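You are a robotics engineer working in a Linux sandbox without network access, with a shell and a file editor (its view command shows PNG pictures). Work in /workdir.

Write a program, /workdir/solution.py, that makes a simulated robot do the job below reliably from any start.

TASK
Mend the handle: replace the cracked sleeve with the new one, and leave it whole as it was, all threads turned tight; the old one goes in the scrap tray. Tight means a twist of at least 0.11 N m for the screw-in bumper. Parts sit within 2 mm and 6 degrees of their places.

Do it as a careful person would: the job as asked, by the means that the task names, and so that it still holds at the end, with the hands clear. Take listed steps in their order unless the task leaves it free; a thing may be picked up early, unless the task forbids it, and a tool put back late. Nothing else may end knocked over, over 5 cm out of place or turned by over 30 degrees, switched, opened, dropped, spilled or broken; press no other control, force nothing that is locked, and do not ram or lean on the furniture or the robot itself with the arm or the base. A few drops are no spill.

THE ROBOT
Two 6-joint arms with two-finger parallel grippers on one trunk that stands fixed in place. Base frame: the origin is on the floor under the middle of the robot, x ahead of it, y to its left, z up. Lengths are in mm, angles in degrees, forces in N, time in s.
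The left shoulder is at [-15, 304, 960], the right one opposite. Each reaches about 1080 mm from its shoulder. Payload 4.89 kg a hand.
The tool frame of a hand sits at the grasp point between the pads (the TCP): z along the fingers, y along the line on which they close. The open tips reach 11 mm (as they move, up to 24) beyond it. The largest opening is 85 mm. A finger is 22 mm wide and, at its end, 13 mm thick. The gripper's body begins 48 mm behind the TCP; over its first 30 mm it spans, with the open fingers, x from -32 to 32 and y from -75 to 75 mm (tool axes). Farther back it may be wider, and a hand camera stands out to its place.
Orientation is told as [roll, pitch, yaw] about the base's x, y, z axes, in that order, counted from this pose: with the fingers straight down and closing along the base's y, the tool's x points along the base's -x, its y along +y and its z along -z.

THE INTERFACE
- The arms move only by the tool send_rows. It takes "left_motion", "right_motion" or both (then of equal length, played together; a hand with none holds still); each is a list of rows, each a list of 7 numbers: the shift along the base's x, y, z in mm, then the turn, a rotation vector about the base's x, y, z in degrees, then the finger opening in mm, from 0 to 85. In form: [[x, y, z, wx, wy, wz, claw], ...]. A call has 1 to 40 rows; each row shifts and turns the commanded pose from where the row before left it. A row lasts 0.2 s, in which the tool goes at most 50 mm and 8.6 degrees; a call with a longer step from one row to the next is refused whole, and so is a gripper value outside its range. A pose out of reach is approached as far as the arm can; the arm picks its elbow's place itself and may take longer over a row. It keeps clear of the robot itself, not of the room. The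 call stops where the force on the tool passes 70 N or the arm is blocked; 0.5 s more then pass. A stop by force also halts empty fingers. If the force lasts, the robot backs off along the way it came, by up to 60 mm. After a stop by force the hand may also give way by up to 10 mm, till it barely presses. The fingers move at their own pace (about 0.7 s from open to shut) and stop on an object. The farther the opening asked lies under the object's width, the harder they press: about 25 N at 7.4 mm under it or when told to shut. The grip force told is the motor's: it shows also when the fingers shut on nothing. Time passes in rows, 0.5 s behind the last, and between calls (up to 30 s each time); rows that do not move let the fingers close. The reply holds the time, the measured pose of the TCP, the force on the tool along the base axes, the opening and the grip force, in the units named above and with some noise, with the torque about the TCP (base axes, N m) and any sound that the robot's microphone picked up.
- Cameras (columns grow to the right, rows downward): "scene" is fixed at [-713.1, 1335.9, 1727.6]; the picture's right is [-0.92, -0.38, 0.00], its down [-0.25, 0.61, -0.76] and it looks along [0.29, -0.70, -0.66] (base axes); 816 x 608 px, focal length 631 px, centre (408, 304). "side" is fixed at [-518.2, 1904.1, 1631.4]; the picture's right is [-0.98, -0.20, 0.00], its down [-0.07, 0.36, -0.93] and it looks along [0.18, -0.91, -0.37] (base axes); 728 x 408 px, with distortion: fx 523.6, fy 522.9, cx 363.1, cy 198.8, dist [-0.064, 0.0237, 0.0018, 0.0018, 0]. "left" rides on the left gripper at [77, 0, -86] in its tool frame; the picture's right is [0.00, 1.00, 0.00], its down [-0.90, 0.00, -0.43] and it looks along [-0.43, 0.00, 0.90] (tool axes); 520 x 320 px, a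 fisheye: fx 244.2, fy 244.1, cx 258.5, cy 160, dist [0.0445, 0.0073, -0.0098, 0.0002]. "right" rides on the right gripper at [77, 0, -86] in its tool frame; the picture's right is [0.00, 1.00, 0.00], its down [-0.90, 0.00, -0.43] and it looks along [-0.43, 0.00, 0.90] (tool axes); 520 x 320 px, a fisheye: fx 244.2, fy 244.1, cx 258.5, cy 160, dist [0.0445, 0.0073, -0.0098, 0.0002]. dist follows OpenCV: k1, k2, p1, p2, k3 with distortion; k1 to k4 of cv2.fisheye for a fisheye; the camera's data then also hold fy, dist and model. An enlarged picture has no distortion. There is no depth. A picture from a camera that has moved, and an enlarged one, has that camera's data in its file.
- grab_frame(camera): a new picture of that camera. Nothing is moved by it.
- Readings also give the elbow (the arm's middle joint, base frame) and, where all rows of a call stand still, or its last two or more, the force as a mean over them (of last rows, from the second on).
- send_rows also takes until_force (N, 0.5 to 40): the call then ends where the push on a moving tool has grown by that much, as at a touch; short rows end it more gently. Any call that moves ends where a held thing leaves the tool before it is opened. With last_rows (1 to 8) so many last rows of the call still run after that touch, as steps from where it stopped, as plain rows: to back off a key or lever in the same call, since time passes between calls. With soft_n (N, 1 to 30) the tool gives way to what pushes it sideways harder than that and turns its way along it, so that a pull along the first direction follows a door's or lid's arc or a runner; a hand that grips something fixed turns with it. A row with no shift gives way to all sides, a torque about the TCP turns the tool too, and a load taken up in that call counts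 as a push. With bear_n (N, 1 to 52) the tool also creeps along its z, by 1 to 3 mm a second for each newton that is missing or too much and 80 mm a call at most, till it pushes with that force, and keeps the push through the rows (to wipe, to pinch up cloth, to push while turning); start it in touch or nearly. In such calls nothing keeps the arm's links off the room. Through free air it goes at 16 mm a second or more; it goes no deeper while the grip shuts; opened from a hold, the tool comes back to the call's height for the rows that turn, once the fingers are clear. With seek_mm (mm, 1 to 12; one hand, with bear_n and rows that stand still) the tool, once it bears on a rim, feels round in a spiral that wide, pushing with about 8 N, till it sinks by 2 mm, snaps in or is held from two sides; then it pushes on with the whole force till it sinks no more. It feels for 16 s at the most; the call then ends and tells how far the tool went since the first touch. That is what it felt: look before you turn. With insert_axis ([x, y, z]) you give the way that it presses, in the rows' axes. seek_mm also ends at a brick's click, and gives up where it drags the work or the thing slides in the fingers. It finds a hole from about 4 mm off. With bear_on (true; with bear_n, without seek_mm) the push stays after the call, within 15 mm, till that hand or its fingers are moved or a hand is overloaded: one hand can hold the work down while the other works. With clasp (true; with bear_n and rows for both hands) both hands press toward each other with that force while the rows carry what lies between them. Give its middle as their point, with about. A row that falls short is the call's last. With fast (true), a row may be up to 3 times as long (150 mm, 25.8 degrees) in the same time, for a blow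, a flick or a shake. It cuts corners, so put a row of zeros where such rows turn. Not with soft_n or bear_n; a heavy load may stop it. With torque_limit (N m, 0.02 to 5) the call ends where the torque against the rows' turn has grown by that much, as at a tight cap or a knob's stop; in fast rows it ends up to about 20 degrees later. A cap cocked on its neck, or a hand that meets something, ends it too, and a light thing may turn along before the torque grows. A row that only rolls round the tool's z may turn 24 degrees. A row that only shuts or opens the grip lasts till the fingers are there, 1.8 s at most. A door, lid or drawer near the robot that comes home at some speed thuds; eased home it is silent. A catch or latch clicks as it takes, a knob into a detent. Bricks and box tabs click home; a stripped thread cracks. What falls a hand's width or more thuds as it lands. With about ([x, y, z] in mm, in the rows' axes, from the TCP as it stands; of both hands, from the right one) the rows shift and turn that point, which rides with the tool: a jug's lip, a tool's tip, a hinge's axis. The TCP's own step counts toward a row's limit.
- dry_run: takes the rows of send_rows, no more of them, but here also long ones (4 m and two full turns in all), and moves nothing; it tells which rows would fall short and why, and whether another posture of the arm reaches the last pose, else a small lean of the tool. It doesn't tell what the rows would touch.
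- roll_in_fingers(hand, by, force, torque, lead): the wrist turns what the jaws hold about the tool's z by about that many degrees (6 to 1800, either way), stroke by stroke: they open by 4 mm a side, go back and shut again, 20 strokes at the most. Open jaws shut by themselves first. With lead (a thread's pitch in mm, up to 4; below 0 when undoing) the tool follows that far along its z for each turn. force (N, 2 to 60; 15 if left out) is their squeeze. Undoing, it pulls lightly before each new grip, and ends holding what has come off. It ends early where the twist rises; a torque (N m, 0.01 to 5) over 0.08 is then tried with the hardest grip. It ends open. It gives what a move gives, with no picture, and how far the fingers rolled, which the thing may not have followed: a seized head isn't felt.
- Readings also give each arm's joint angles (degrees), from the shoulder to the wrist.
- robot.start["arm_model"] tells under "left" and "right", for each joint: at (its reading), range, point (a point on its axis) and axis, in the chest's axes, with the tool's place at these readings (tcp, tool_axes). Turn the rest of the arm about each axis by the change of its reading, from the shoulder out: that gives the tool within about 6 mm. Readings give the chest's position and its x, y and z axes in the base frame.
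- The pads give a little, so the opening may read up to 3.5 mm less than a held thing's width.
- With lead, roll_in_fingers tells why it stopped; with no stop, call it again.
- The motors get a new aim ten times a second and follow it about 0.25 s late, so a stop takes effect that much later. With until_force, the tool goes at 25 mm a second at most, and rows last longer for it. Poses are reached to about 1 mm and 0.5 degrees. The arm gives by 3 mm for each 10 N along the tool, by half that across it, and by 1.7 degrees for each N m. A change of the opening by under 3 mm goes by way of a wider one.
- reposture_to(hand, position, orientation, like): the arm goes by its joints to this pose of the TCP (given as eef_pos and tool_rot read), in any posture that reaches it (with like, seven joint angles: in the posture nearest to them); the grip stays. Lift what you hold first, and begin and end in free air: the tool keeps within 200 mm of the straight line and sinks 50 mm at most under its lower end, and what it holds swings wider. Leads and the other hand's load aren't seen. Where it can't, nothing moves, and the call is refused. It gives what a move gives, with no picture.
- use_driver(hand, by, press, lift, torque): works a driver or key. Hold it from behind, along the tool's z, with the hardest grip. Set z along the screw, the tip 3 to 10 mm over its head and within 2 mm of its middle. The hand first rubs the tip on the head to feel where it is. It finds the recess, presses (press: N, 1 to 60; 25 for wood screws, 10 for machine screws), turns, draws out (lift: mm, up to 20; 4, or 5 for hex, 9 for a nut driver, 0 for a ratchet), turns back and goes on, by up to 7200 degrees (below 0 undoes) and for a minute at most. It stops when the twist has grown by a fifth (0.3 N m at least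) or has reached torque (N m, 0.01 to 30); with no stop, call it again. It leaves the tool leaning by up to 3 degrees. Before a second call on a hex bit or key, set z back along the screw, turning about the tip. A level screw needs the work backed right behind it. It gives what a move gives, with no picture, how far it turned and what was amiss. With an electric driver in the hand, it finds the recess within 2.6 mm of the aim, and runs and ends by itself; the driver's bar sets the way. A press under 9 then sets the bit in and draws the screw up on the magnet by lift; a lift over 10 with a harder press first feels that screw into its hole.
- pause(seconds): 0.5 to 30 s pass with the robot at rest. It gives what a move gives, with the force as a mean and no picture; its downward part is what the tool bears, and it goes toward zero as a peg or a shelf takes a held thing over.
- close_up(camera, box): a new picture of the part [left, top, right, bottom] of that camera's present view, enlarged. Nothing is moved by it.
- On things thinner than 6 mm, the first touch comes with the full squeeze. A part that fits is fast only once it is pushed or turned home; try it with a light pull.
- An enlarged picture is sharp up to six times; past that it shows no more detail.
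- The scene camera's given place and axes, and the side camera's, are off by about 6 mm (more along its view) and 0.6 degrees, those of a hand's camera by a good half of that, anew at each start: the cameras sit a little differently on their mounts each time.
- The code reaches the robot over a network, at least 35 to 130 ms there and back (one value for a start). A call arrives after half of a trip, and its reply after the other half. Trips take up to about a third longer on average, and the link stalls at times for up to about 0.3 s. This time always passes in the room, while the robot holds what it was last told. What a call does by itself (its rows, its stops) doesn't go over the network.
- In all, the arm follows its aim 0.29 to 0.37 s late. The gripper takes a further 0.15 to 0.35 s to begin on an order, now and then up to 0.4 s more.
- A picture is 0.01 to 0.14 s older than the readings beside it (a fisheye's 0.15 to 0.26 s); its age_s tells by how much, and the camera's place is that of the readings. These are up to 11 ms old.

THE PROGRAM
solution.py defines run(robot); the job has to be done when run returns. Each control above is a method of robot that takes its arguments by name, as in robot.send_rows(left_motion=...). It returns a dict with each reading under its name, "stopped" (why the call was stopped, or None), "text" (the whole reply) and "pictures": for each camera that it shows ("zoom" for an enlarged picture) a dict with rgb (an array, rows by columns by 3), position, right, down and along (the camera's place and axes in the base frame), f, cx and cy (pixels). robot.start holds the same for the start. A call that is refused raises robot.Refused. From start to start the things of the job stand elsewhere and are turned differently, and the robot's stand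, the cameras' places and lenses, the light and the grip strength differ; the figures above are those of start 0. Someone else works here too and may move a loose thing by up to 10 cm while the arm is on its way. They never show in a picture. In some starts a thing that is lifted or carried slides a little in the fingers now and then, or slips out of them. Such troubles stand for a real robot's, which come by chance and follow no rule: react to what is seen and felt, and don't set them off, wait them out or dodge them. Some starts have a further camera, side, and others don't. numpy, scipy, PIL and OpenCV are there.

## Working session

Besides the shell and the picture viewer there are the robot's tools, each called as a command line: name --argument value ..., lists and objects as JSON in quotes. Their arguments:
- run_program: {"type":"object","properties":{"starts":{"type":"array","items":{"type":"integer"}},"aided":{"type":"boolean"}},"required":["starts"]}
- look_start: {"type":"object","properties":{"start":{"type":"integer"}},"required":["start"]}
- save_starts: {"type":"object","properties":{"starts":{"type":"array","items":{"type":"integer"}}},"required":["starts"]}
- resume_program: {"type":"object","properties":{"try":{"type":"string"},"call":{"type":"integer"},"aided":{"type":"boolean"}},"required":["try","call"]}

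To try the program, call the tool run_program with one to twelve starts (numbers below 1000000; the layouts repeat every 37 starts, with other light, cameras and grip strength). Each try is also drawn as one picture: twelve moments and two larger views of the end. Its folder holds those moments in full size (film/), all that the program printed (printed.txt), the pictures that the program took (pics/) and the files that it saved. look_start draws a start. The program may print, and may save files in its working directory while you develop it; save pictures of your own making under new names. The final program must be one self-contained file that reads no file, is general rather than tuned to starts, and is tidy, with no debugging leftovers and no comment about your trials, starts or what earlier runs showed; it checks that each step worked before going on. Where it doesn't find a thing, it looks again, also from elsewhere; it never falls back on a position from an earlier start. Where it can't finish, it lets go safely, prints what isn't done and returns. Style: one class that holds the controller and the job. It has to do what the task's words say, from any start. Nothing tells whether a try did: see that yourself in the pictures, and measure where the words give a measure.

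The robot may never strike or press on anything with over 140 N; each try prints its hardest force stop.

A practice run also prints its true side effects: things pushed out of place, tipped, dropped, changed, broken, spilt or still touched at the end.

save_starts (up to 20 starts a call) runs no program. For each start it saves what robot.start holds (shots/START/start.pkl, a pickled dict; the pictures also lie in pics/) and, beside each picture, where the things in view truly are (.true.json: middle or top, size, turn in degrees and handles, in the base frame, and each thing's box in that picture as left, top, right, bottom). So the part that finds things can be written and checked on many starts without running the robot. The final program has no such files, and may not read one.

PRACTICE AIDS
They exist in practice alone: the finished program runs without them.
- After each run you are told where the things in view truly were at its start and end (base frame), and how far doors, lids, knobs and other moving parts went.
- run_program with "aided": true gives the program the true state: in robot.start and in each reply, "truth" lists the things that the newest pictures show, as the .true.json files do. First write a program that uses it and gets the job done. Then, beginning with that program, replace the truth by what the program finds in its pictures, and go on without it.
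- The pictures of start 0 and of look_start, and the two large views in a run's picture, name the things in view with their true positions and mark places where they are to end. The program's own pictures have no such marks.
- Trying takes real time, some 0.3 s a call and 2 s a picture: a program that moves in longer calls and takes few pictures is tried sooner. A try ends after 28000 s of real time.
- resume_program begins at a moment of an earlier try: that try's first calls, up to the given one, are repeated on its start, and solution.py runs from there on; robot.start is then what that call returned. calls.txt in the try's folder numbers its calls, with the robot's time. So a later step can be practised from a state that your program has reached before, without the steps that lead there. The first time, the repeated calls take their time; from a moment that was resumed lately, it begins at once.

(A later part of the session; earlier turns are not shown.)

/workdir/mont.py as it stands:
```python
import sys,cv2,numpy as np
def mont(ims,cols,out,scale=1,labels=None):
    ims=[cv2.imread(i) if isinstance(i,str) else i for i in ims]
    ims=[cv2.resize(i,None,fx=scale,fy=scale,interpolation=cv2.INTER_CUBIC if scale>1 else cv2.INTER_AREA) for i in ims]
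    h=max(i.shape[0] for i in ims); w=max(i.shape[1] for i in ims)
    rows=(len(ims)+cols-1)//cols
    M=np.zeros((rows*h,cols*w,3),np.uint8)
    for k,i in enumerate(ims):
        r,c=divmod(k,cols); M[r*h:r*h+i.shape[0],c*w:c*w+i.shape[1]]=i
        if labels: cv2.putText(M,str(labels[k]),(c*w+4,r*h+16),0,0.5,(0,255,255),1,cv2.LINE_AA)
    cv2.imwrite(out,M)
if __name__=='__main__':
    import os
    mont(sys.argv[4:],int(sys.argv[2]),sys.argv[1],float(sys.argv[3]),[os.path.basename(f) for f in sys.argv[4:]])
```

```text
truly, at the start (base frame, mm): sleeve middle [599.0, -501.0, 772.0], turned -175.0 degrees; black stitch ring middle [733.0, -360.0, 853.0], turned -90.0 degrees; cream butt cap middle [733.0, -360.0, 872.0], turned -90.0 degrees; screw-in bumper middle [733.0, -360.0, 875.0], turned -90.0 degrees; cracked sleeve middle [733.0, -360.0, 818.0], turned -90.0 degrees; scrap tray top [583.0, -367.0, 744.0], turned 111.0 degrees; nickel joint pin middle [603.0, -121.0, 788.0], turned -90.0 degrees; black joint ring middle [603.0, -13.0, 760.0], turned -90.0 degrees; brass joint ring middle [603.0, -67.0, 760.0], turned -90.0 degrees; cream joint collar middle [603.0, 41.0, 766.0], turned -90.0 degrees; red joint protector middle [603.0, -175.0, 774.0], turned -90.0 degrees; joint parts board middle [603.0, -40.0, 755.0], turned -90.0 degrees; purple stitch ring middle [603.0, 95.0, 761.0], turned -90.0 degrees; scrap tray middle [583.0, -367.0, 754.0], turned 111.0 degrees; blue chalk box middle [628.0, 210.0, 751.0], turned -82.0 degrees
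truly, at the end (base frame, mm): sleeve middle [599.0, -501.0, 772.0], turned -175.0 degrees; black stitch ring middle [733.0, -360.0, 853.0], turned -90.0 degrees; cream butt cap middle [733.0, -360.0, 872.0], turned -90.0 degrees; screw-in bumper middle [733.0, -360.0, 875.0], turned -90.0 degrees; cracked sleeve middle [733.0, -360.0, 818.0], turned -90.0 degrees; scrap tray top [583.0, -367.0, 744.0], turned 111.0 degrees; nickel joint pin middle [603.0, -121.0, 788.0], turned -90.0 degrees; black joint ring middle [603.0, -13.0, 760.0], turned -90.0 degrees; brass joint ring middle [603.0, -67.0, 760.0], turned -90.0 degrees; cream joint collar middle [603.0, 41.0, 766.0], turned -90.0 degrees; red joint protector middle [603.0, -175.0, 774.0], turned -90.0 degrees; joint parts board middle [603.0, -40.0, 755.0], turned -90.0 degrees; purple stitch ring middle [603.0, 95.0, 761.0], turned -90.0 degrees; scrap tray middle [583.0, -367.0, 754.0], turned 111.0 degrees; blue chalk box middle [628.0, 210.0, 751.0], turned -82.0 degrees
Traceback (most recent call last):
  File "solution.py", line 235, in run
    def run(robot): Dev(robot).study()
                    ~~~~~~~~~~~~~~~~^^
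  File "solution.py", line 218, in study
    s.gap=60; s.follow(s.route(s.pose(),hov,60)); t=s.snap('hover')
              ~~~~~~~~^^^^^^^^^^^^^^^^^^^^^^^^^^
  File "solution.py", line 161, in follow
    path = self.sample([self.pose(), *[np.asarray(c, float) for c in corners]], step)
                                                                     ^^^^^^^
TypeError: 'NoneType' object is not iterable

start 12: the program ran to its end; ended at 64 s after 39 calls; force stops 0; side effects: none; picture: runs/010_start12/film.png
truly, at the start (base frame, mm): sleeve middle [813.0, -305.0, 772.0], turned -171.0 degrees; black stitch ring middle [683.0, -360.0, 853.0], turned -90.0 degrees; cream butt cap middle [683.0, -360.0, 872.0], turned -90.0 degrees; screw-in bumper middle [683.0, -360.0, 875.0], turned -90.0 degrees; cracked sleeve middle [683.0, -360.0, 818.0], turned -90.0 degrees; scrap tray top [521.0, -456.0, 744.0], turned 161.0 degrees; nickel joint pin middle [553.0, -121.0, 788.0], turned -90.0 degrees; black joint ring middle [553.0, -13.0, 760.0], turned -90.0 degrees; brass joint ring middle [553.0, -67.0, 760.0], turned -90.0 degrees; cream joint collar middle [553.0, 41.0, 766.0], turned -90.0 degrees; red joint protector middle [553.0, -175.0, 774.0], turned -90.0 degrees; joint parts board middle [553.0, -40.0, 755.0], turned -90.0 degrees; purple stitch ring middle [553.0, 95.0, 761.0], turned -90.0 degrees; scrap tray middle [521.0, -456.0, 754.0], turned 161.0 degrees; blue chalk box middle [578.0, 210.0, 751.0], turned -82.0 degrees; green tip tin middle [673.0, 210.0, 748.0], turned -96.0 degrees
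truly, at the end (base frame, mm): sleeve middle [813.0, -305.0, 772.0], turned -171.0 degrees; black stitch ring middle [683.0, -360.0, 853.0], turned -90.0 degrees; red trim ring middle [683.0, -360.0, 858.0], turned -90.0 degrees; cream butt cap middle [683.0, -360.0, 872.0], turned -90.0 degrees; screw-in bumper middle [683.0, -360.0, 875.0], turned -90.0 degrees; cracked sleeve middle [683.0, -360.0, 818.0], turned -90.0 degrees; scrap tray top [521.0, -456.0, 744.0], turned 161.0 degrees; handle leaflet middle [955.0, -459.0, 873.0], turned -90.0 degrees; red joint protector middle [553.0, -175.0, 774.0], turned -90.0 degrees; nickel joint pin middle [553.0, -121.0, 788.0], turned -90.0 degrees; pin joint leaflet middle [967.0, -25.0, 873.0], turned -90.0 degrees; black joint ring middle [553.0, -13.0, 760.0], turned -90.0 degrees; brass joint ring middle [553.0, -67.0, 760.0], turned -90.0 degrees; cream joint collar middle [553.0, 41.0, 766.0], turned -90.0 degrees; joint parts board middle [553.0, -40.0, 755.0], turned -90.0 degrees; scrap tray middle [521.0, -456.0, 754.0], turned 161.0 degrees
-0.6  0.3 25.4] tray [521.0, -456.0, 744.0]
lift t 32.7 p [813.3, -305.9, 828.1] gap 30.0 35.6 stop None [] | sl [812.0, -305.0, 802.0] 0 rel [ 1.4  0.7 26.1] tray [521.0, -456.0, 744.0]
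up t 34.6 p [812.3, -305.4, 990.1] gap 30.0 36.1 stop None [] | sl [812.0, -306.0, 964.0] 0 rel [ 0.3 -0.7 26.1] tray [521.0, -456.0, 744.0]
over t 36.5 p [681.3, -361.5, 989.7] gap 30.0 35.8 stop None [] | sl [681.0, -362.0, 964.0] 0 rel [ 0.3 -0.6 25.7] tray [521.0, -456.0, 744.0]
back t 39.7 p [813.4, -304.9, 813.3] gap 30.0 35.8 stop None [] | sl [813.0, -304.0, 787.0] 0 rel [ 0.5  0.8 26.3] tray [521.0, -456.0, 744.0]
touch t 41.8 p [814.2, -305.1, 798.4] gap 30.0 36.3 stop stopped in row 8 (right hand): the force on the tool changed by as much as was asked; the commanded pose now lies on the row's line, as far along as the tool got [] | sl [813.0, -304.0, 772.0] 0 rel [ 1.3  0.9 26.4] tray [521.0, -456.0, 744.0]
clear t 44.8 p [809.5, -305.0, 859.9] gap 60.3 0.0 stop None [] | sl [812.0, -305.0, 772.0] 0 rel [-2.3  0.1 87.9] tray [521.0, -456.0, 744.0]
hover t 46.3 p [809.3, -304.0, 856.7] gap 60.3 0.0 stop None [] | sl [812.0, -305.0, 772.0] 0 rel [-2.6 -0.9 84.7] tray [521.0, -456.0, 744.0]
down t 48.1 p [809.5, -305.3, 798.6] gap 60.3 0.0 stop None [] | sl [812.0, -305.0, 772.0] 0 rel [-2.4  0.5 26.6] tray [521.0, -456.0, 744.0]
grip t 50.4 p [809.5, -305.3, 798.5] gap 30.1 35.8 stop None [] | sl [812.0, -305.0, 772.0] 0 rel [-2.4  0.5 26.5] tray [521.0, -456.0, 744.0]
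lift t 51.6 p [809.0, -304.9, 828.4] gap 30.1 35.8 stop None [] | sl [812.0, -305.0, 802.0] 0 rel [-3.1  0.2 26.4] tray [521.0, -456.0, 744.0]
up t 53.5 p [810.1, -306.8, 988.6] gap 30.1 35.8 stop None [] | sl [812.0, -307.0, 964.0] 0 rel [-2.   0.  24.6] tray [521.0, -456.0, 744.0]
over t 55.4 p [680.0, -359.7, 988.5] gap 30.1 35.5 stop None [] | sl [683.0, -359.0, 963.0] 0 rel [-2.9  1.  25.5] tray [521.0, -456.0, 744.0]
back t 58.6 p [809.0, -304.1, 814.5] gap 30.1 36.2 stop None [] | sl [812.0, -304.0, 789.0] 0 rel [-2.9  0.4 25.5] tray [521.0, -456.0, 744.0]
touch t 60.8 p [810.3, -303.7, 798.1] gap 30.1 36.2 stop stopped in row 8 (right hand): the force on the tool changed by as much as was asked; the commanded pose now lies on the row's line, as far along as the tool got [] | sl [813.0, -305.0, 772.0] 0 rel [-2.8 -1.  26.1] tray [521.0, -456.0, 744.0]
clear t 63.6 p [812.1, -305.8, 857.1] gap 60.5 0.0 stop None [] | sl [813.0, -305.0, 772.0] 0 rel [-0.7  0.9 85.1] tray [521.0, -456.0, 744.0]
```

```bash
cd /workdir
for s in 5 6 8 9 10 12; do echo == $s; grep -E 'MOVED|lift|^up|over t|back|lost|grip' runs/010_start$s/printed.txt | grep -v hover | sed -E 's/ p \[[^]]*\]//; s/stop None \[\]//; s/tray.*//; s/the commanded.*\|//' | awk 'NR<=10' | cut -c1-150; done; ls -la --time-style=full-iso runs/010_start*/film.png | awk '{print $7,$9}'
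```

```text
== 5
grip t 10.0 gap 31.0 40.3  | sl [665.0, 316.0, 772.0] 0 rel [-0.5 -1.4 24.6] 
lift t 11.3 gap 31.0 41.1  | sl [666.0, 316.0, 802.0] 0 rel [ 0.4 -1.6 25.8] 
up t 13.2 gap 31.0 41.3  | sl [665.0, 315.0, 964.0] 0 rel [-1.6 -0.7 24.6] 
over t 14.9 gap 31.0 40.9  | sl [773.0, 335.0, 965.0] 0 rel [ 0.1 -0.  24.8] 
back t 17.8 gap 31.0 40.9  | sl [665.0, 315.0, 787.0] 0 rel [ 0.9  0.8 25.6] 
grip t 28.9 gap 30.7 41.2  | sl [665.0, 317.0, 772.0] 1 rel [ 0.9 -0.2 24.9] 
lift t 30.1 gap 30.7 40.8  | sl [664.0, 316.0, 803.0] 1 rel [ 1.5  0.6 25.3] 
up t 32.0 gap 30.7 41.0  | sl [665.0, 317.0, 963.0] 1 rel [ 1.7  0.7 25.5] 
over t 33.7 gap 30.7 41.2  | sl [772.0, 333.0, 964.0] 1 rel [ 0.4  0.  25.2] 
back t 36.6 gap 30.7 41.2  | sl [666.0, 317.0, 788.0] 1 rel [ 1.1  0.9 25.4] 
== 6
grip t 13.8 gap 31.4 21.8  | sl [638.0, -437.0, 772.0] 0 rel [-0.3 -0.4 27. ] 
lift t 15.1 gap 31.4 2.4  | sl [637.0, -435.0, 772.0] 0 rel [ 0.9  0.6 56.6] 
up t 16.3 gap 23.0 0.0 stop stopped in row 3 (right hand): the held thing left the tool;  sl [637.0, -435.0, 772.0] 0 rel [ 1.9  1.4 96.2] 
over t 16.3 gap 23.0 0.0 stop stopped in row 3 (right hand): the held thing left the tool;  sl [637.0, -435.0, 772.0] 0 rel [ 1.9  1.4 96.2] 
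back t 16.3 gap 23.0 0.0 stop stopped in row 3 (right hand): the held thing left the tool;  sl [637.0, -435.0, 772.0] 0 rel [ 1.9  1.4 96.2] 
lost t 16.3 gap 23.0 0.0 stop stopped in row 3 (right hand): the held thing left the tool;  sl [637.0, -435.0, 772.0] 0 rel [ 1.9  1.4 96.2] 
grip t 25.5 gap 30.3 21.3  | sl [637.0, -434.0, 772.0] 0 rel [ 0.7  0.1 26.9] 
lift t 26.8 gap 30.3 21.8  | sl [637.0, -434.0, 802.0] 0 rel [-0.3  0.8 27.8] 
up t 28.7 gap 30.3 21.3  | sl [638.0, -433.0, 964.0] 0 rel [-0.7  0.1 26.3] 
over t 30.4 gap 30.3 21.6  | sl [734.0, -359.0, 964.0] 0 rel [-1.6  0.2 28.6] 
== 8
grip t 8.7 gap 31.2 35.3  | sl [757.0, 273.0, 772.0] 0 rel [-0.1  1.7 26.9] 
lift t 9.9 gap 31.2 35.5  | sl [757.0, 273.0, 802.0] 0 rel [-0.7 -0.7 26.7] 
up t 11.8 gap 31.2 35.0  | sl [757.0, 272.0, 963.0] 0 rel [ 0.3 -0.7 25.8] 
over t 13.4 gap 31.2 34.9  | sl [878.0, 300.0, 964.0] 0 rel [ 1.   0.3 27.8] 
back t 16.3 gap 31.2 35.4  | sl [757.0, 272.0, 787.0] 0 rel [-0.1 -0.1 26.2] 
grip t 26.7 gap 31.1 35.1  | sl [757.0, 272.0, 772.0] 0 rel [ 0.5  0.8 26.3] 
lift t 28.0 gap 31.1 35.2  | sl [757.0, 272.0, 802.0] 0 rel [-0.3 -0.6 25.4] 
up t 29.8 gap 31.1 35.0  | sl [756.0, 272.0, 965.0] 0 rel [ 0.   0.6 26.3] 
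over t 31.5 gap 31.1 35.0  | sl [878.0, 296.0, 964.0] 0 rel [-0.4  0.3 25.3] 
back t 34.4 gap 31.1 34.4  | sl [759.0, 272.0, 786.0] 0 rel [ 0.5 -0.1 26.5] 
== 9
grip t 10.1 gap 31.0 23.5  | sl [742.0, 187.0, 772.0] 0 rel [ 1.1 -0.7 25.6] 
lift t 11.4 gap 31.0 23.1  | sl [743.0, 187.0, 803.0] 0 rel [ 0.4  0.7 26.6] 
up t 13.3 gap 31.0 23.2  | sl [743.0, 187.0, 966.0] 0 rel [-0.9  0.3 26. ] 
over t 15.2 gap 31.0 22.7  | sl [772.0, 334.0, 964.0] 0 rel [-0.1 -0.3 26.3] 
back t 18.4 gap 31.0 23.2  | sl [742.0, 187.0, 787.0] 0 rel [ 0.3  0.8 25.1] 
grip t 29.7 gap 30.3 23.2  | sl [742.0, 186.0, 772.0] 0 rel [ 1.3  0.1 25.7] 
lift t 31.0 gap 30.3 23.3  | sl [741.0, 185.0, 802.0] 0 rel [ 1.7 -0.6 25.8] 
up t 32.9 gap 30.3 23.4  | sl [742.0, 187.0, 965.0] 0 rel [ 1.1  0.4 26. ] 
over t 34.8 gap 30.3 23.1  | sl [772.0, 333.0, 963.0] 0 rel [ 1.4 -0.3 26. ] 
back t 38.1 gap 30.3 23.7  | sl [742.0, 185.0, 788.0] 0 rel [ 1.4  0.5 25.8] 
== 10
grip t 9.5 gap 30.4 25.0  | sl [805.0, 224.0, 772.0] 0 rel [-0.1  0.4 26. ] 
lift t 10.8 gap 30.4 24.5  | sl [805.0, 223.0, 803.0] 0 rel [ 0.9 -0.5 25.7] 
up t 12.7 gap 30.4 24.9  | sl [806.0, 224.0, 965.0] 0 rel [-0.1  0.  25.3] 
over t 14.5 gap 30.4 25.1  | sl [810.0, 368.0, 967.0] 0 rel [ 0.1 -0.  26.4] 
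back t 17.6 gap 30.4 25.0  | sl [805.0, 225.0, 789.0] 0 rel [ 0.6  0.5 26.1] 
grip t 28.1 gap 30.5 27.6  | sl [805.0, 224.0, 772.0] 0 rel [ 0.9 -0.2 26.7] 
lift t 30.2 gap 23.3 0.0 stop stopped in row 3 (left hand): the held thing left the tool;  sl [806.0, 223.0, 772.0] 0 rel [ 0.  -1.  55.6] 
up t 30.2 gap 23.3 0.0 stop stopped in row 3 (left hand): the held thing left the tool;  sl [806.0, 223.0, 772.0] 0 rel [ 0.  -1.  55.6] 
over t 30.2 gap 23.3 0.0 stop stopped in row 3 (left hand): the held thing left the tool;  sl [806.0, 223.0, 772.0] 0 rel [ 0.  -1.  55.6] 
back t 30.2 gap 23.3 0.0 stop stopped in row 3 (left hand): the held thing left the tool;  sl [806.0, 223.0, 772.0] 0 rel [ 0.  -1.  55.6] 
== 12
grip t 12.4 gap 30.0 36.1  | sl [813.0, -305.0, 772.0] 0 rel [ 0.8  0.6 26.4] 
lift t 13.7 gap 30.0 35.7  | sl [813.0, -305.0, 802.0] 0 rel [ 0.2  0.4 27.6] 
up t 15.6 gap 30.0 35.8  | sl [813.0, -305.0, 963.0] 0 rel [-0.5 -0.5 26.9] 
over t 17.5 gap 30.0 36.4  | sl [683.0, -359.0, 963.0] 0 rel [ 0.7 -0.8 27.5] 
back t 20.7 gap 30.0 36.6  | sl [813.0, -305.0, 786.0] 0 rel [-0.5 -0.5 26.6] 
grip t 31.4 gap 30.0 35.3  | sl [813.0, -304.0, 772.0] 0 rel [-0.6  0.3 25.4] 
lift t 32.7 gap 30.0 35.6  | sl [812.0, -305.0, 802.0] 0 rel [ 1.4  0.7 26.1] 
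up t 34.6 gap 30.0 36.1  | sl [812.0, -306.0, 964.0] 0 rel [ 0.3 -0.7 26.1] 
over t 36.5 gap 30.0 35.8  | sl [681.0, -362.0, 964.0] 0 rel [ 0.3 -0.6 25.7] 
back t 39.7 gap 30.0 35.8  | sl [813.0, -304.0, 787.0] 0 rel [ 0.5  0.8 26.3] 
00:00:00.000000000 runs/010_start1/film.png
00:00:00.000000000 runs/010_start10/film.png
00:00:00.000000000 runs/010_start12/film.png
00:00:00.000000000 runs/010_start2/film.png
00:00:00.000000000 runs/010_start27/film.png
00:00:00.000000000 runs/010_start3/film.png
00:00:00.000000000 runs/010_start4/film.png
00:00:00.000000000 runs/010_start5/film.png
00:00:00.000000000 runs/010_start6/film.png
00:00:00.000000000 runs/010_start7/film.png
00:00:00.000000000 runs/010_start8/film.png
00:00:00.000000000 runs/010_start9/film.png
```

```bash
cd /workdir && ls && cat core.py motion.py e5.py
```

```text
core.py
dev.py
e1.py
e2.py
e3.py
e4.py
e5.py
lib.py
mont.py
motion.py
pics
runs
shots
solution.py
start0
summ.py
summ.txt
summ2.py
t_reach.py
v
import numpy as np
import cv2
from scipy.optimize import least_squares
from scipy.spatial.transform import Rotation

UP = np.array([0.0, 0.0, 1.0])
FINGERS_DOWN = np.diag([-1.0, 1.0, -1.0])


class Unfinished(Exception):
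    """The job can't go on."""


class Core:
    def __init__(self, robot):
        self.robot = robot
        self.state = robot.start
        self.things = {}

    # ---- geometry
    @staticmethod
    def attitude(yaw, tilt):
        angles = np.stack(np.broadcast_arrays(-np.asarray(tilt, float), np.asarray(yaw, float)), -1)
        return Rotation.from_euler("yz", angles, degrees=True).as_matrix() @ FINGERS_DOWN

    @staticmethod
    def tip_reach(gap):
        return 23.6 - 57 + np.sqrt(57 ** 2 - (gap / 2 - 6.2) ** 2)

    def tool(self, hand=None):
        hand = hand or self.hand
        turn = Rotation.from_euler("xyz", self.state[hand + "_tool_rot"], degrees=True)
        return np.array(self.state[hand + "_eef_pos"], float), turn.as_matrix() @ FINGERS_DOWN

    def arm_base(self, hand):
        return np.add(self.robot.start["chest position"], self.robot.start["arm_model"][hand]["point"][0])

    def arm_balls(self, hand, tcp, axes):
        """Balls round the links for N tool poses; also wrist roll, and slack to the arm's limits."""
        side = 1.0 if hand == "right" else -1.0
        base, along = self.arm_base(hand), axes[:, :, 2]
        wrist = tcp - 242 * along
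        flat = (wrist - base)[:, :2]
        span = np.maximum(np.linalg.norm(flat, axis=1), 135)
        heading = np.arctan2(flat[:, 1], flat[:, 0]) - side * np.arcsin(134 / span)
        out = np.stack([np.cos(heading), np.sin(heading), 0 * heading], 1)
        across = side * np.cross(UP, out)
        link = side * np.cross(along, across)
        lean = np.linalg.norm(link, axis=1)
        link /= np.maximum(lean, 1e-6)[:, None]
        knuckle = wrist - 100 * link
        forearm_end = knuckle - 134 * across
        chord = forearm_end - base
        length = np.linalg.norm(chord, axis=1)
        rise = np.arctan2(chord[:, 2], np.sum(chord * out, 1))
        rise += np.arccos(np.clip((425 ** 2 + length ** 2 - 392 ** 2) / (850 * length), -1, 1))
        elbow = base + 425 * (np.cos(rise)[:, None] * out + np.sin(rise)[:, None] * UP)
        roll = np.degrees(np.arctan2(-np.sum(axes[:, :, 1] * link, 1), -np.sum(axes[:, :, 0] * link, 1)))
        slack = np.min([800 - length, length - 200, 200 * (lean - 0.5), 3 * (168 - np.abs(roll))], 0)
        links = [(base + 138 * across, elbow + 138 * across, 58, 6), (elbow + 27 * across, elbow + 140 * across, 60, 3),
                 (elbow + 7 * across, forearm_end + 7 * across, 42, 12), (forearm_end - 13 * across, knuckle, 44, 4),
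                 (knuckle - 20 * link, wrist + 10 * link, 44, 4), (wrist - 25 * along, tcp - 115 * along, 44, 5)]
        centres = np.concatenate([np.linspace(a, b, n, axis=1) for a, b, _, n in links], 1)
        return centres, np.concatenate([[r] * n for _, _, r, n in links]), roll, slack

    def hand_balls(self, gap):
        tip, half = self.tip_reach(gap), gap / 2
        balls = [(x, s * (half + 6.5), tip - 6.5 - z, 6.5) for s in (-1, 1) for x in (-5.5, 5.5) for z in (0, 11, 22)]
        balls += [(x, s * (half + y), tip - z, 12) for s in (-1, 1) for x in (-7, 7) for y, z in ((14, 42), (24, 50))]
        balls += [(x, s * y, -66, 17) for s in (-1, 1) for x in (-16, 16) for y in (10, 35, 58)]
        balls += [(0, -22, -95, 40), (0, 22, -95, 40), (84, -10, -99, 22), (84, 10, -99, 22), (55, 0, -115, 24)]
        balls = np.array(balls)
        return balls[:, :3], balls[:, 3]

    def to_bench(self, points):
        return (np.asarray(points, float) - self.bench_origin) @ self.bench_axes

    def from_bench(self, points):
        return np.asarray(points, float) @ self.bench_axes.T + self.bench_origin

    @staticmethod
    def box_distance(points, low, high):
        over = np.maximum(np.subtract(low, points), points - np.array(high))
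        return np.linalg.norm(np.maximum(over, 0), axis=-1) + np.minimum(over.max(-1), 0)

    def room_distance(self, points):
        """Distance of points from the furniture, less the berth that it is given."""
        q = self.to_bench(points)
        leaflet = np.maximum((175 - q[..., 0]) * 0.866 + q[..., 2] * 0.5, q[..., 2] - 268)
        return np.min([self.box_distance(q, (-425, -900, -900), (-325, -220, 2000)) - 12,
                       self.box_distance(q, (-2000, -900, -900), (-325, -295, 2000)) - 12,
                       self.box_distance(q, (-165, 155, -50), (-95, 485, 90)) - 5,
                       self.box_distance(q, (-10, 260, -50), (65, 380, 90)) - 5,
                       leaflet - 3, 380 - q[..., 0]], 0)

    def thing_distance(self, points, skip=()):
        q = self.to_bench(points)
        gaps = [self.box_distance(q, (-235, -340, -60), (400, 1500, 0)) + 6,
                self.box_distance(q, (-37, -57, -20), (31, 57, 32))]
        for name, (foot, axes, low, high) in self.things.items():
            if name not in skip:
                local = (points - foot) @ axes
                if name == "tray":
                    gaps.append(self.box_distance(local, low, high))
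                else:
                    side, end = np.hypot(local[..., 0], local[..., 1]) - high[0], np.maximum(-local[..., 2], local[..., 2] - high[2])
                    gaps.append(np.hypot(np.maximum(side, 0), np.maximum(end, 0)) + np.minimum(np.maximum(side, end), 0))
        return np.min(gaps, 0)

    def clearance(self, poses, gap, skip=(), load=None):
        """Free room (mm) round arm, hand and load for poses [x, y, z, yaw, tilt]; below 0 won't do."""
        poses = np.atleast_2d(poses)
        axes = self.attitude(poses[:, 3], poses[:, 4])
        arm, arm_radii, roll, slack = self.arm_balls(self.hand, poses[:, :3], axes)
        hand, hand_radii = self.hand_balls(gap)
        if load is not None:
            hand, hand_radii = np.vstack([hand, load[:, :3]]), np.concatenate([hand_radii, load[:, 3]])
        balls = np.concatenate([arm, poses[:, None, :3] + np.einsum("nij,kj->nki", axes, hand)], 1)
        radii = np.concatenate([arm_radii, hand_radii])
        idle = np.linalg.norm(balls[:, :, None] - self.idle_balls[:, :3], axis=-1) - self.idle_balls[:, 3]
        free = np.minimum(np.minimum(self.room_distance(balls), self.thing_distance(balls, skip) - 6), idle.min(-1) - 20)
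        return np.minimum((free - radii).min(1), slack)

    def choose_arm(self):
        self.hand, idle = sorted(("left", "right"), key=lambda h: np.linalg.norm(self.arm_base(h) - self.bench_origin))
        tcp, axes = self.tool(idle)
        arm, arm_radii = self.arm_balls(idle, tcp[None], axes[None])[:2]
        hand, hand_radii = self.hand_balls(85)
        self.idle_balls = np.vstack([np.c_[arm[0], arm_radii], np.c_[tcp + hand[::3] @ axes.T, hand_radii[::3] + 10]])
        reach = self.bench_origin - self.arm_base(self.hand)
        self.ahead = np.degrees(np.arctan2(reach[1], reach[0])) - (11 if self.hand == "right" else -11)

    # ---- motion
    def send(self, rows, **options):
        rows = [[float(v) for v in row] for row in rows]
        self.state = self.robot.send_rows(**{self.hand + "_motion": rows}, **options)
        stopped = self.state["stopped"]
        if stopped or "bear_n" in options or "soft_n" in options:
            self.aim, self.aim_axes = self.tool()
        else:
            for row in rows:
                self.aim = self.aim + row[:3]
                self.aim_axes = Rotation.from_rotvec(row[3:6], degrees=True).as_matrix() @ self.aim_axes
        return stopped

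    def pose(self):
        closing, along = self.aim_axes[:, 1], self.aim_axes[:, 2]
        yaw = np.degrees(np.arctan2(-closing[0], closing[1]))
        tilt = np.degrees(np.arctan2(along @ np.cross(closing, UP), -along[2]))
        return np.array([*self.aim, self.ahead + (yaw - self.ahead + 180) % 360 - 180, tilt])

    @staticmethod
    def sample(corners, step):
        path = [corners[0]]
        for a, b in zip(corners, corners[1:]):
            count = int(np.ceil(max(np.linalg.norm(b[:3] - a[:3]) / step, np.hypot(*(b[3:] - a[3:])) / 7.5)))
            path += list(np.linspace(a, b, count + 1)[1:])

    def follow(self, corners, step=35, **options):
        path = self.sample([self.pose(), *[np.asarray(c, float) for c in corners]], step)
        path = path[1:] if len(path) > 1 else path
        axes = np.concatenate([self.aim_axes[None], self.attitude(path[:, 3], path[:, 4])])
        turns = Rotation.from_matrix(axes[1:] @ axes[:-1].transpose(0, 2, 1)).as_rotvec(degrees=True)
        rows = np.c_[np.diff(np.vstack([self.aim, path[:, :3]]), axis=0), turns, np.full(len(path), self.gap)]
        for first in range(0, len(rows), 39):
            stopped = self.send([*rows[first:first + 39], [0] * 6 + [self.gap]], **options)
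            if stopped:
                return stopped
        return None

    def route(self, start, goal, gap, load=None, skip=()):
        hub = self.from_bench([-40, 30, 0])
        floor = min(0, self.clearance(start, gap, skip, load)[0] - 1)
        for via_hub in (False, True):
            for height in sorted({max(start[2], goal[2], self.bench_origin[2] + h) for h in range(70, 350, 30)}):
                corners = [start, np.array([*start[:2], height, *start[3:]]), np.array([*goal[:2], height, *goal[3:]]), goal]
                if via_hub:
                    corners.insert(2, np.array([*hub[:2], height, *(start[3:] + goal[3:]) / 2]))
                across = self.sample(corners[1:-1], 15)
                free = self.clearance(across, gap, skip, load)
                if (free[2:-2].min(initial=99) > 10 and self.clearance(self.sample(corners, 15), gap, skip, load).min() > floor):
                    return corners[1:]
        return None

    def set_gap(self, gap):
        self.gap = gap
        return self.send([[0] * 6 + [gap]] * 2)

import re
class Dev(Core):
    def say(s,tag):
        r=s.state; h=s.hand
        extra=[l for l in r['text'].split('\n') if not re.match(r'(left_|right_|chest|clock|left joints|right joints|stops so|stopped)',l)]
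        p,R=s.tool(); t=s.tr('sleeve',r)
        rel=None if t is None else ((np.array(t['centre'])-p)@R).round(1)
        print(tag,'t',r['clock'],'p',r[h+'_eef_pos'],'gap',r[h+'_finger_gap'],r[h+'_grip_force'],'stop',r['stopped'],extra,'| sl',t and t['centre'],t and t['tilt'],'rel',rel,'tray',(s.tr('scrap tray',r) or {}).get('top'))
    def tr(s,name,r):
        for t in r.get('truth',[]):
            if t['name']==name: return t
    def snap(s,tag):
        r=s.robot.grab_frame(camera=s.hand); t=s.tr('sleeve',r); s.state['truth']=r['truth']; s.say(tag); return t
    def study(s):
        r=s.robot.start; t=s.tr('cracked sleeve',r); h=np.array(t['centre']); h[2]=740
        s.bench_origin=h; s.bench_axes=Rotation.from_euler('z',t['yaw']+90,degrees=True).as_matrix(); s.choose_arm()
        s.aim,s.aim_axes=s.tool(); s.gap=60
        t=s.tr('scrap tray',r); tp=np.array(t.get('top',t.get('centre'))); tp[2]=740
        s.things['tray']=(tp,Rotation.from_euler('z',t['yaw'],degrees=True).as_matrix(),(-50,-60,0),(50,60,28))
        s.things['handle']=(h,np.eye(3),None,(15.5,15.5,160))
        sp=np.array(s.tr('sleeve',r)['centre']); sp[2]=740
        for rep in range(3):
          for att in range(3):
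            s.things['sleeve']=(sp,np.eye(3),None,(15.5,15.5,64))
            Y,T=np.meshgrid(s.ahead+np.arange(-165,166,15),np.arange(-45,46,5)); Y=Y.ravel();T=T.ravel()
            P=np.c_[np.tile(sp+[0,0,58],(len(Y),1)),Y,T]
            cl=np.minimum(s.clearance(P,60,('sleeve',)),s.clearance(P+[0,0,60,0,0],60))
            k=np.argmin(np.abs(T)+np.abs(Y-s.ahead)*.05-np.minimum(cl,20)*1.5+1000*(cl<0)); g=P[k]; hov=g+[0,0,60,0,0]
            s.gap=60; s.follow(s.route(s.pose(),hov,60)); t=s.snap('hover')
            if t['tilt']>10: return
            new=np.array(t['centre']); new[2]=740
            if np.linalg.norm(new-sp)<3: break
            print('MOVED',sp,new); sp=new
          s.follow([g],step=15); s.say('down'); s.set_gap(23); s.say('grip')
          del s.things['sleeve']
          st=s.follow([g+[0,0,30,0,0]],step=15); s.say('lift')
          top=np.array([*g[:2],990,*g[3:]]) if s.clearance([*g[:2],990,*g[3:]],31)[0]>0 else g+[0,0,90,0,0]
          st=st or s.follow([top]); s.say('up')
          st=st or s.follow([[*h[:2],990,s.ahead,g[4]]]); s.snap('over')
          st=st or s.follow([top,g+[0,0,15,0,0]]); s.say('back')
          if st:
              s.robot.pause(seconds=2); t=s.snap('lost')
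              if t is None or t['tilt']>10: return
              sp=np.array(t['centre']); sp[2]=740; continue
          s.follow([g+[0,0,-10,0,0]],step=3,until_force=3); s.say('touch'); s.set_gap(60); s.follow([hov]); t=s.snap('clear'); sp=np.array(t['centre']); sp[2]=740
def run(robot): Dev(robot).study()
```

```bash
cd /workdir && cat dev.py mont.py t_reach.py summ2.py; ls runs; ls shots/0 shots/0/pics; cat shots/0/pics/*scene*.true.json | head -c 5000
```

```text
import json,glob,pickle,numpy as np,cv2
from mont import mont
def load(s):
    d=pickle.load(open(f'shots/{s}/start.pkl','rb')); th={}
    for f in glob.glob(f'shots/{s}/pics/*.true.json'):
        for t in json.load(open(f))['things']: th[t['name']]=t
    return d,th
def frame(th):
    h=np.array(th['cracked sleeve']['centre']); h[2]=0; a=np.radians(th['cracked sleeve']['yaw']+90)
    return h,np.array([[np.cos(a),-np.sin(a),0],[np.sin(a),np.cos(a),0],[0,0,1]])
def proj(c,P):
    d=np.asarray(P,float)-np.array(c['position']); x,y,z=d@np.array(c['right']),d@np.array(c['down']),d@np.array(c['along'])
    k=c.get('dist')
    if c.get('model')=='fisheye':
        r=np.hypot(x,y)+1e-9; t=np.arctan2(r,z); td=t*(1+k[0]*t**2+k[1]*t**4+k[2]*t**6+k[3]*t**8); td=np.where(t<1.45,td,9); a,b=x*td/r,y*td/r
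    else:
        a,b=x/z,y/z
        if k is not None:
            r2=a*a+b*b; g=1+k[0]*r2+k[1]*r2**2+k[4]*r2**3
            a,b=a*g+2*k[2]*a*b+k[3]*(r2+2*a*a),b*g+k[2]*(r2+2*b*b)+2*k[3]*a*b
    return np.stack([c['cx']+c['f']*a,c['cy']+c.get('fy',c['f'])*b],-1)
def loadpic(f):
    c=json.load(open(f[:-4]+'.json')); c['rgb']=cv2.imread(f)[...,::-1].copy()
    for k in ('position','right','down','along'): c[k]=np.array(c[k])
    return c
def ortho(c,h,R,z,xr,yr,res,gain=1,grid=100):
    X,Y=np.meshgrid(np.arange(xr[1],xr[0],-res),np.arange(yr[1],yr[0],-res),indexing='ij')
    P=np.stack([X,Y,0*X+z],-1)@R.T+h; uv=proj(c,P).astype(np.float32)
    im=cv2.remap(c['rgb'][...,::-1].copy(),uv[...,0],uv[...,1],cv2.INTER_CUBIC)
    im=(255*(im/255.)**(1/gain)).astype(np.uint8)
    for x in range(-2000,2000,grid):
        r=int((xr[1]-x)/res); cv2.line(im,(0,r),(2000,r),(255,255,0),1); cv2.putText(im,str(x),(0,r-2),0,0.35,(0,255,255))
        q=int((yr[1]-x)/res); cv2.line(im,(q,0),(q,2000),(255,255,0),1); cv2.putText(im,str(x),(q,im.shape[0]-4),0,0.35,(0,255,255))
    return im
import sys,cv2,numpy as np
def mont(ims,cols,out,scale=1,labels=None):
    ims=[cv2.imread(i) if isinstance(i,str) else i for i in ims]
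    ims=[cv2.resize(i,None,fx=scale,fy=scale,interpolation=cv2.INTER_CUBIC if scale>1 else cv2.INTER_AREA) for i in ims]
    h=max(i.shape[0] for i in ims); w=max(i.shape[1] for i in ims)
    rows=(len(ims)+cols-1)//cols
    M=np.zeros((rows*h,cols*w,3),np.uint8)
    for k,i in enumerate(ims):
        r,c=divmod(k,cols); M[r*h:r*h+i.shape[0],c*w:c*w+i.shape[1]]=i
        if labels: cv2.putText(M,str(labels[k]),(c*w+4,r*h+16),0,0.5,(0,255,255),1,cv2.LINE_AA)
    cv2.imwrite(out,M)
if __name__=='__main__':
    import os
    mont(sys.argv[4:],int(sys.argv[2]),sys.argv[1],float(sys.argv[3]),[os.path.basename(f) for f in sys.argv[4:]])
from dev import *
from core import *
import ast,types,time
AM=ast.literal_eval(open('runs/004_start0/printed.txt').read().split('\n')[1])
def setup(s,cls=Core):
    d,th=load(s); d['arm_model']=AM
    c=cls(types.SimpleNamespace(start=d)); h,R=frame(th); h[2]=740; c.bench_origin=h; c.bench_axes=R; c.choose_arm()
    t=th['scrap tray']; tp=np.array(t.get('top',t.get('centre'))); tp[2]=740
    c.things['tray']=(tp,Rotation.from_euler('z',t['yaw'],degrees=True).as_matrix(),(-50,-60,0),(50,60,28))
    sp=np.array(th['sleeve']['centre']); sp[2]=740
    c.things['sleeve']=(sp,np.eye(3),None,(15.5,15.5,64)); c.things['handle']=(h,np.eye(3),None,(15.5,15.5,160))
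    return c,d,th,h,tp,sp
if __name__=='__main__':
  for s in range(37):
    c,d,th,h,tp,sp=setup(s)
    p,R=c.tool(); A,rad,roll,sl=c.arm_balls(c.hand,p[None],R[None])
    out=[s,c.hand,'elb',(A[0,5]-d[c.hand+'_elbow']).round(),'roll',roll.round(),d[c.hand+'_joint angles'][6],'start',c.clearance([*p,0,0],85).round()]
    Y,T=np.meshgrid(c.ahead+np.arange(-165,166,15),np.arange(-45,46,5)); Y=Y.ravel();T=T.ravel()
    def best(P,gap,skip):
        cl=c.clearance(np.c_[np.tile(P,(len(Y),1)),Y,T],gap,skip)
        ok=cl>3
        if not ok.any(): return 'NONE %.0f'%cl.max()
        k=np.argmin(np.where(ok,np.abs(T)*10+np.abs(Y-c.ahead)*.1,1e9)); return (int(Y[k]-c.ahead),int(T[k]),int(cl[k]),int(ok.sum()))
    out+=['sl',best(sp+[0,0,58],50,('sleeve',)),'tray',best(tp+[0,0,62],45,())]
    out+=['scr',c.clearance(np.c_[np.tile(h+[0,0,170],(21,1)),c.ahead+np.linspace(-155,155,21),np.zeros(21)],40,('handle',)).min().round(),'hi',c.clearance([*h[:2],1000,c.ahead,0],85).round(),c.clearance([*h[:2],1080,c.ahead,0],85).round()]
    print(*out)
import json,glob,pickle,sys,numpy as np
names={}
for s in range(37):
    th={}
    for f in glob.glob(f'shots/{s}/pics/*.true.json'):
        for t in json.load(open(f))['things']: th[t['name']]=t
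    d=pickle.load(open(f'shots/{s}/start.pkl','rb'))
    for n,t in th.items(): names.setdefault((n,tuple(t['size']),str(t.get('foot_top_z'))),[]).append(s)
    def c(n):
        t=th.get(n)
        return None if t is None else np.array(t.get('centre',t.get('top')))
    h=c('cracked sleeve'); y=th['cracked sleeve']['yaw']
    a=np.radians(y+90); R=np.array([[np.cos(a),np.sin(a)],[-np.sin(a),np.cos(a)]])
    rel=lambda n: None if c(n) is None else (R@(c(n)-h)[:2]).round()
    print(s,len(d['pictures']),'H',h,y,'sleeve',c('sleeve'),rel('sleeve'),'tray',c('scrap tray'),rel('scrap tray'),th.get('scrap tray',{}).get('yaw'),'board',rel('joint parts board'),'L',np.round(d['left_eef_pos']),'R',np.round(d['right_eef_pos']))
for k,v in names.items(): print(k,len(v))
003_start3
004_start0
005_start0
006_start0
007_start0
008_start0
009_start0
010_start1
010_start10
010_start12
010_start2
010_start27
010_start3
010_start4
010_start5
010_start6
010_start7
010_start8
010_start9
shots/0:
pics
start.pkl

shots/0/pics:
000_left.json
000_left.png
000_left.true.json
000_right.json
000_right.png
000_right.true.json
000_scene.json
000_scene.png
000_scene.true.json
000_side.json
000_side.png
000_side.true.json
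{"time_s": 0.0, "things": [{"name": "sleeve", "centre": [824.0, -313.0, 772.0], "size": [31.0, 31.0, 64.0], "yaw": -81.0, "tilt": 0, "foot_top_z": [740.0, 804.0], "box": [176, 98, 189, 119]}, {"name": "black stitch ring", "centre": [733.0, -310.0, 853.0], "size": [31.0, 31.0, 6.0], "yaw": -90.0, "tilt": 0, "foot_top_z": [850.0, 856.0]}, {"name": "cream butt cap", "centre": [733.0, -310.0, 872.0], "size": [31.0, 31.0, 25.0], "yaw": -90.0, "tilt": 0, "foot_top_z": [860.0, 885.0], "box": [192, 80, 203, 90]}, {"name": "screw-in bumper", "centre": [733.0, -310.0, 875.0], "size": [26.0, 26.0, 52.0], "yaw": -90.0, "tilt": 0, "foot_top_z": [849.0, 900.0], "box": [192, 75, 201, 82]}, {"name": "cracked sleeve", "centre": [733.0, -310.0, 818.0], "size": [31.0, 31.0, 64.0], "yaw": -90.0, "tilt": 0, "foot_top_z": [786.0, 850.0], "box": [195, 91, 208, 111]}, {"name": "scrap tray", "top": [763.0, -450.0, 744.0], "size": [94.0, 114.0], "yaw": -90.0}, {"name": "nickel joint pin", "centre": [603.0, -71.0, 788.0], "size": [9.0, 9.0, 76.0], "yaw": -90.0, "tilt": 0, "foot_top_z": [750.0, 826.0], "box": [187, 134, 194, 152]}, {"name": "brass joint ring", "centre": [603.0, -17.0, 760.0], "size": [23.0, 23.0, 4.0], "yaw": -90.0, "tilt": 0, "foot_top_z": [758.0, 762.0]}, {"name": "black joint ring", "centre": [603.0, 37.0, 760.0], "size": [23.0, 23.0, 4.0], "yaw": -90.0, "tilt": 0, "foot_top_z": [758.0, 762.0]}, {"name": "red joint protector", "centre": [603.0, -125.0, 774.0], "size": [22.0, 22.0, 48.0], "yaw": -90.0, "tilt": 0, "foot_top_z": [750.0, 798.0], "box": [197, 134, 207, 151]}, {"name": "cream joint collar", "centre": [603.0, 91.0, 766.0], "size": [23.0, 23.0, 16.0], "yaw": -90.0, "tilt": 0, "foot_top_z": [758.0, 774.0], "box": [154, 172, 163, 181]}, {"name": "joint parts board", "centre":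 [603.0, 10.0, 755.0], "size": [324.0, 64.0, 30.0], "yaw": -90.0, "tilt": 0, "foot_top_z": [740.0, 770.0], "box": [133, 146, 217, 199]}, {"name": "purple stitch ring", "centre": [603.0, 145.0, 761.0], "size": [23.0, 23.0, 6.0], "yaw": -90.0, "tilt": 0, "foot_top_z": [758.0, 764.0], "box": [142, 184, 151, 190]}]}
```

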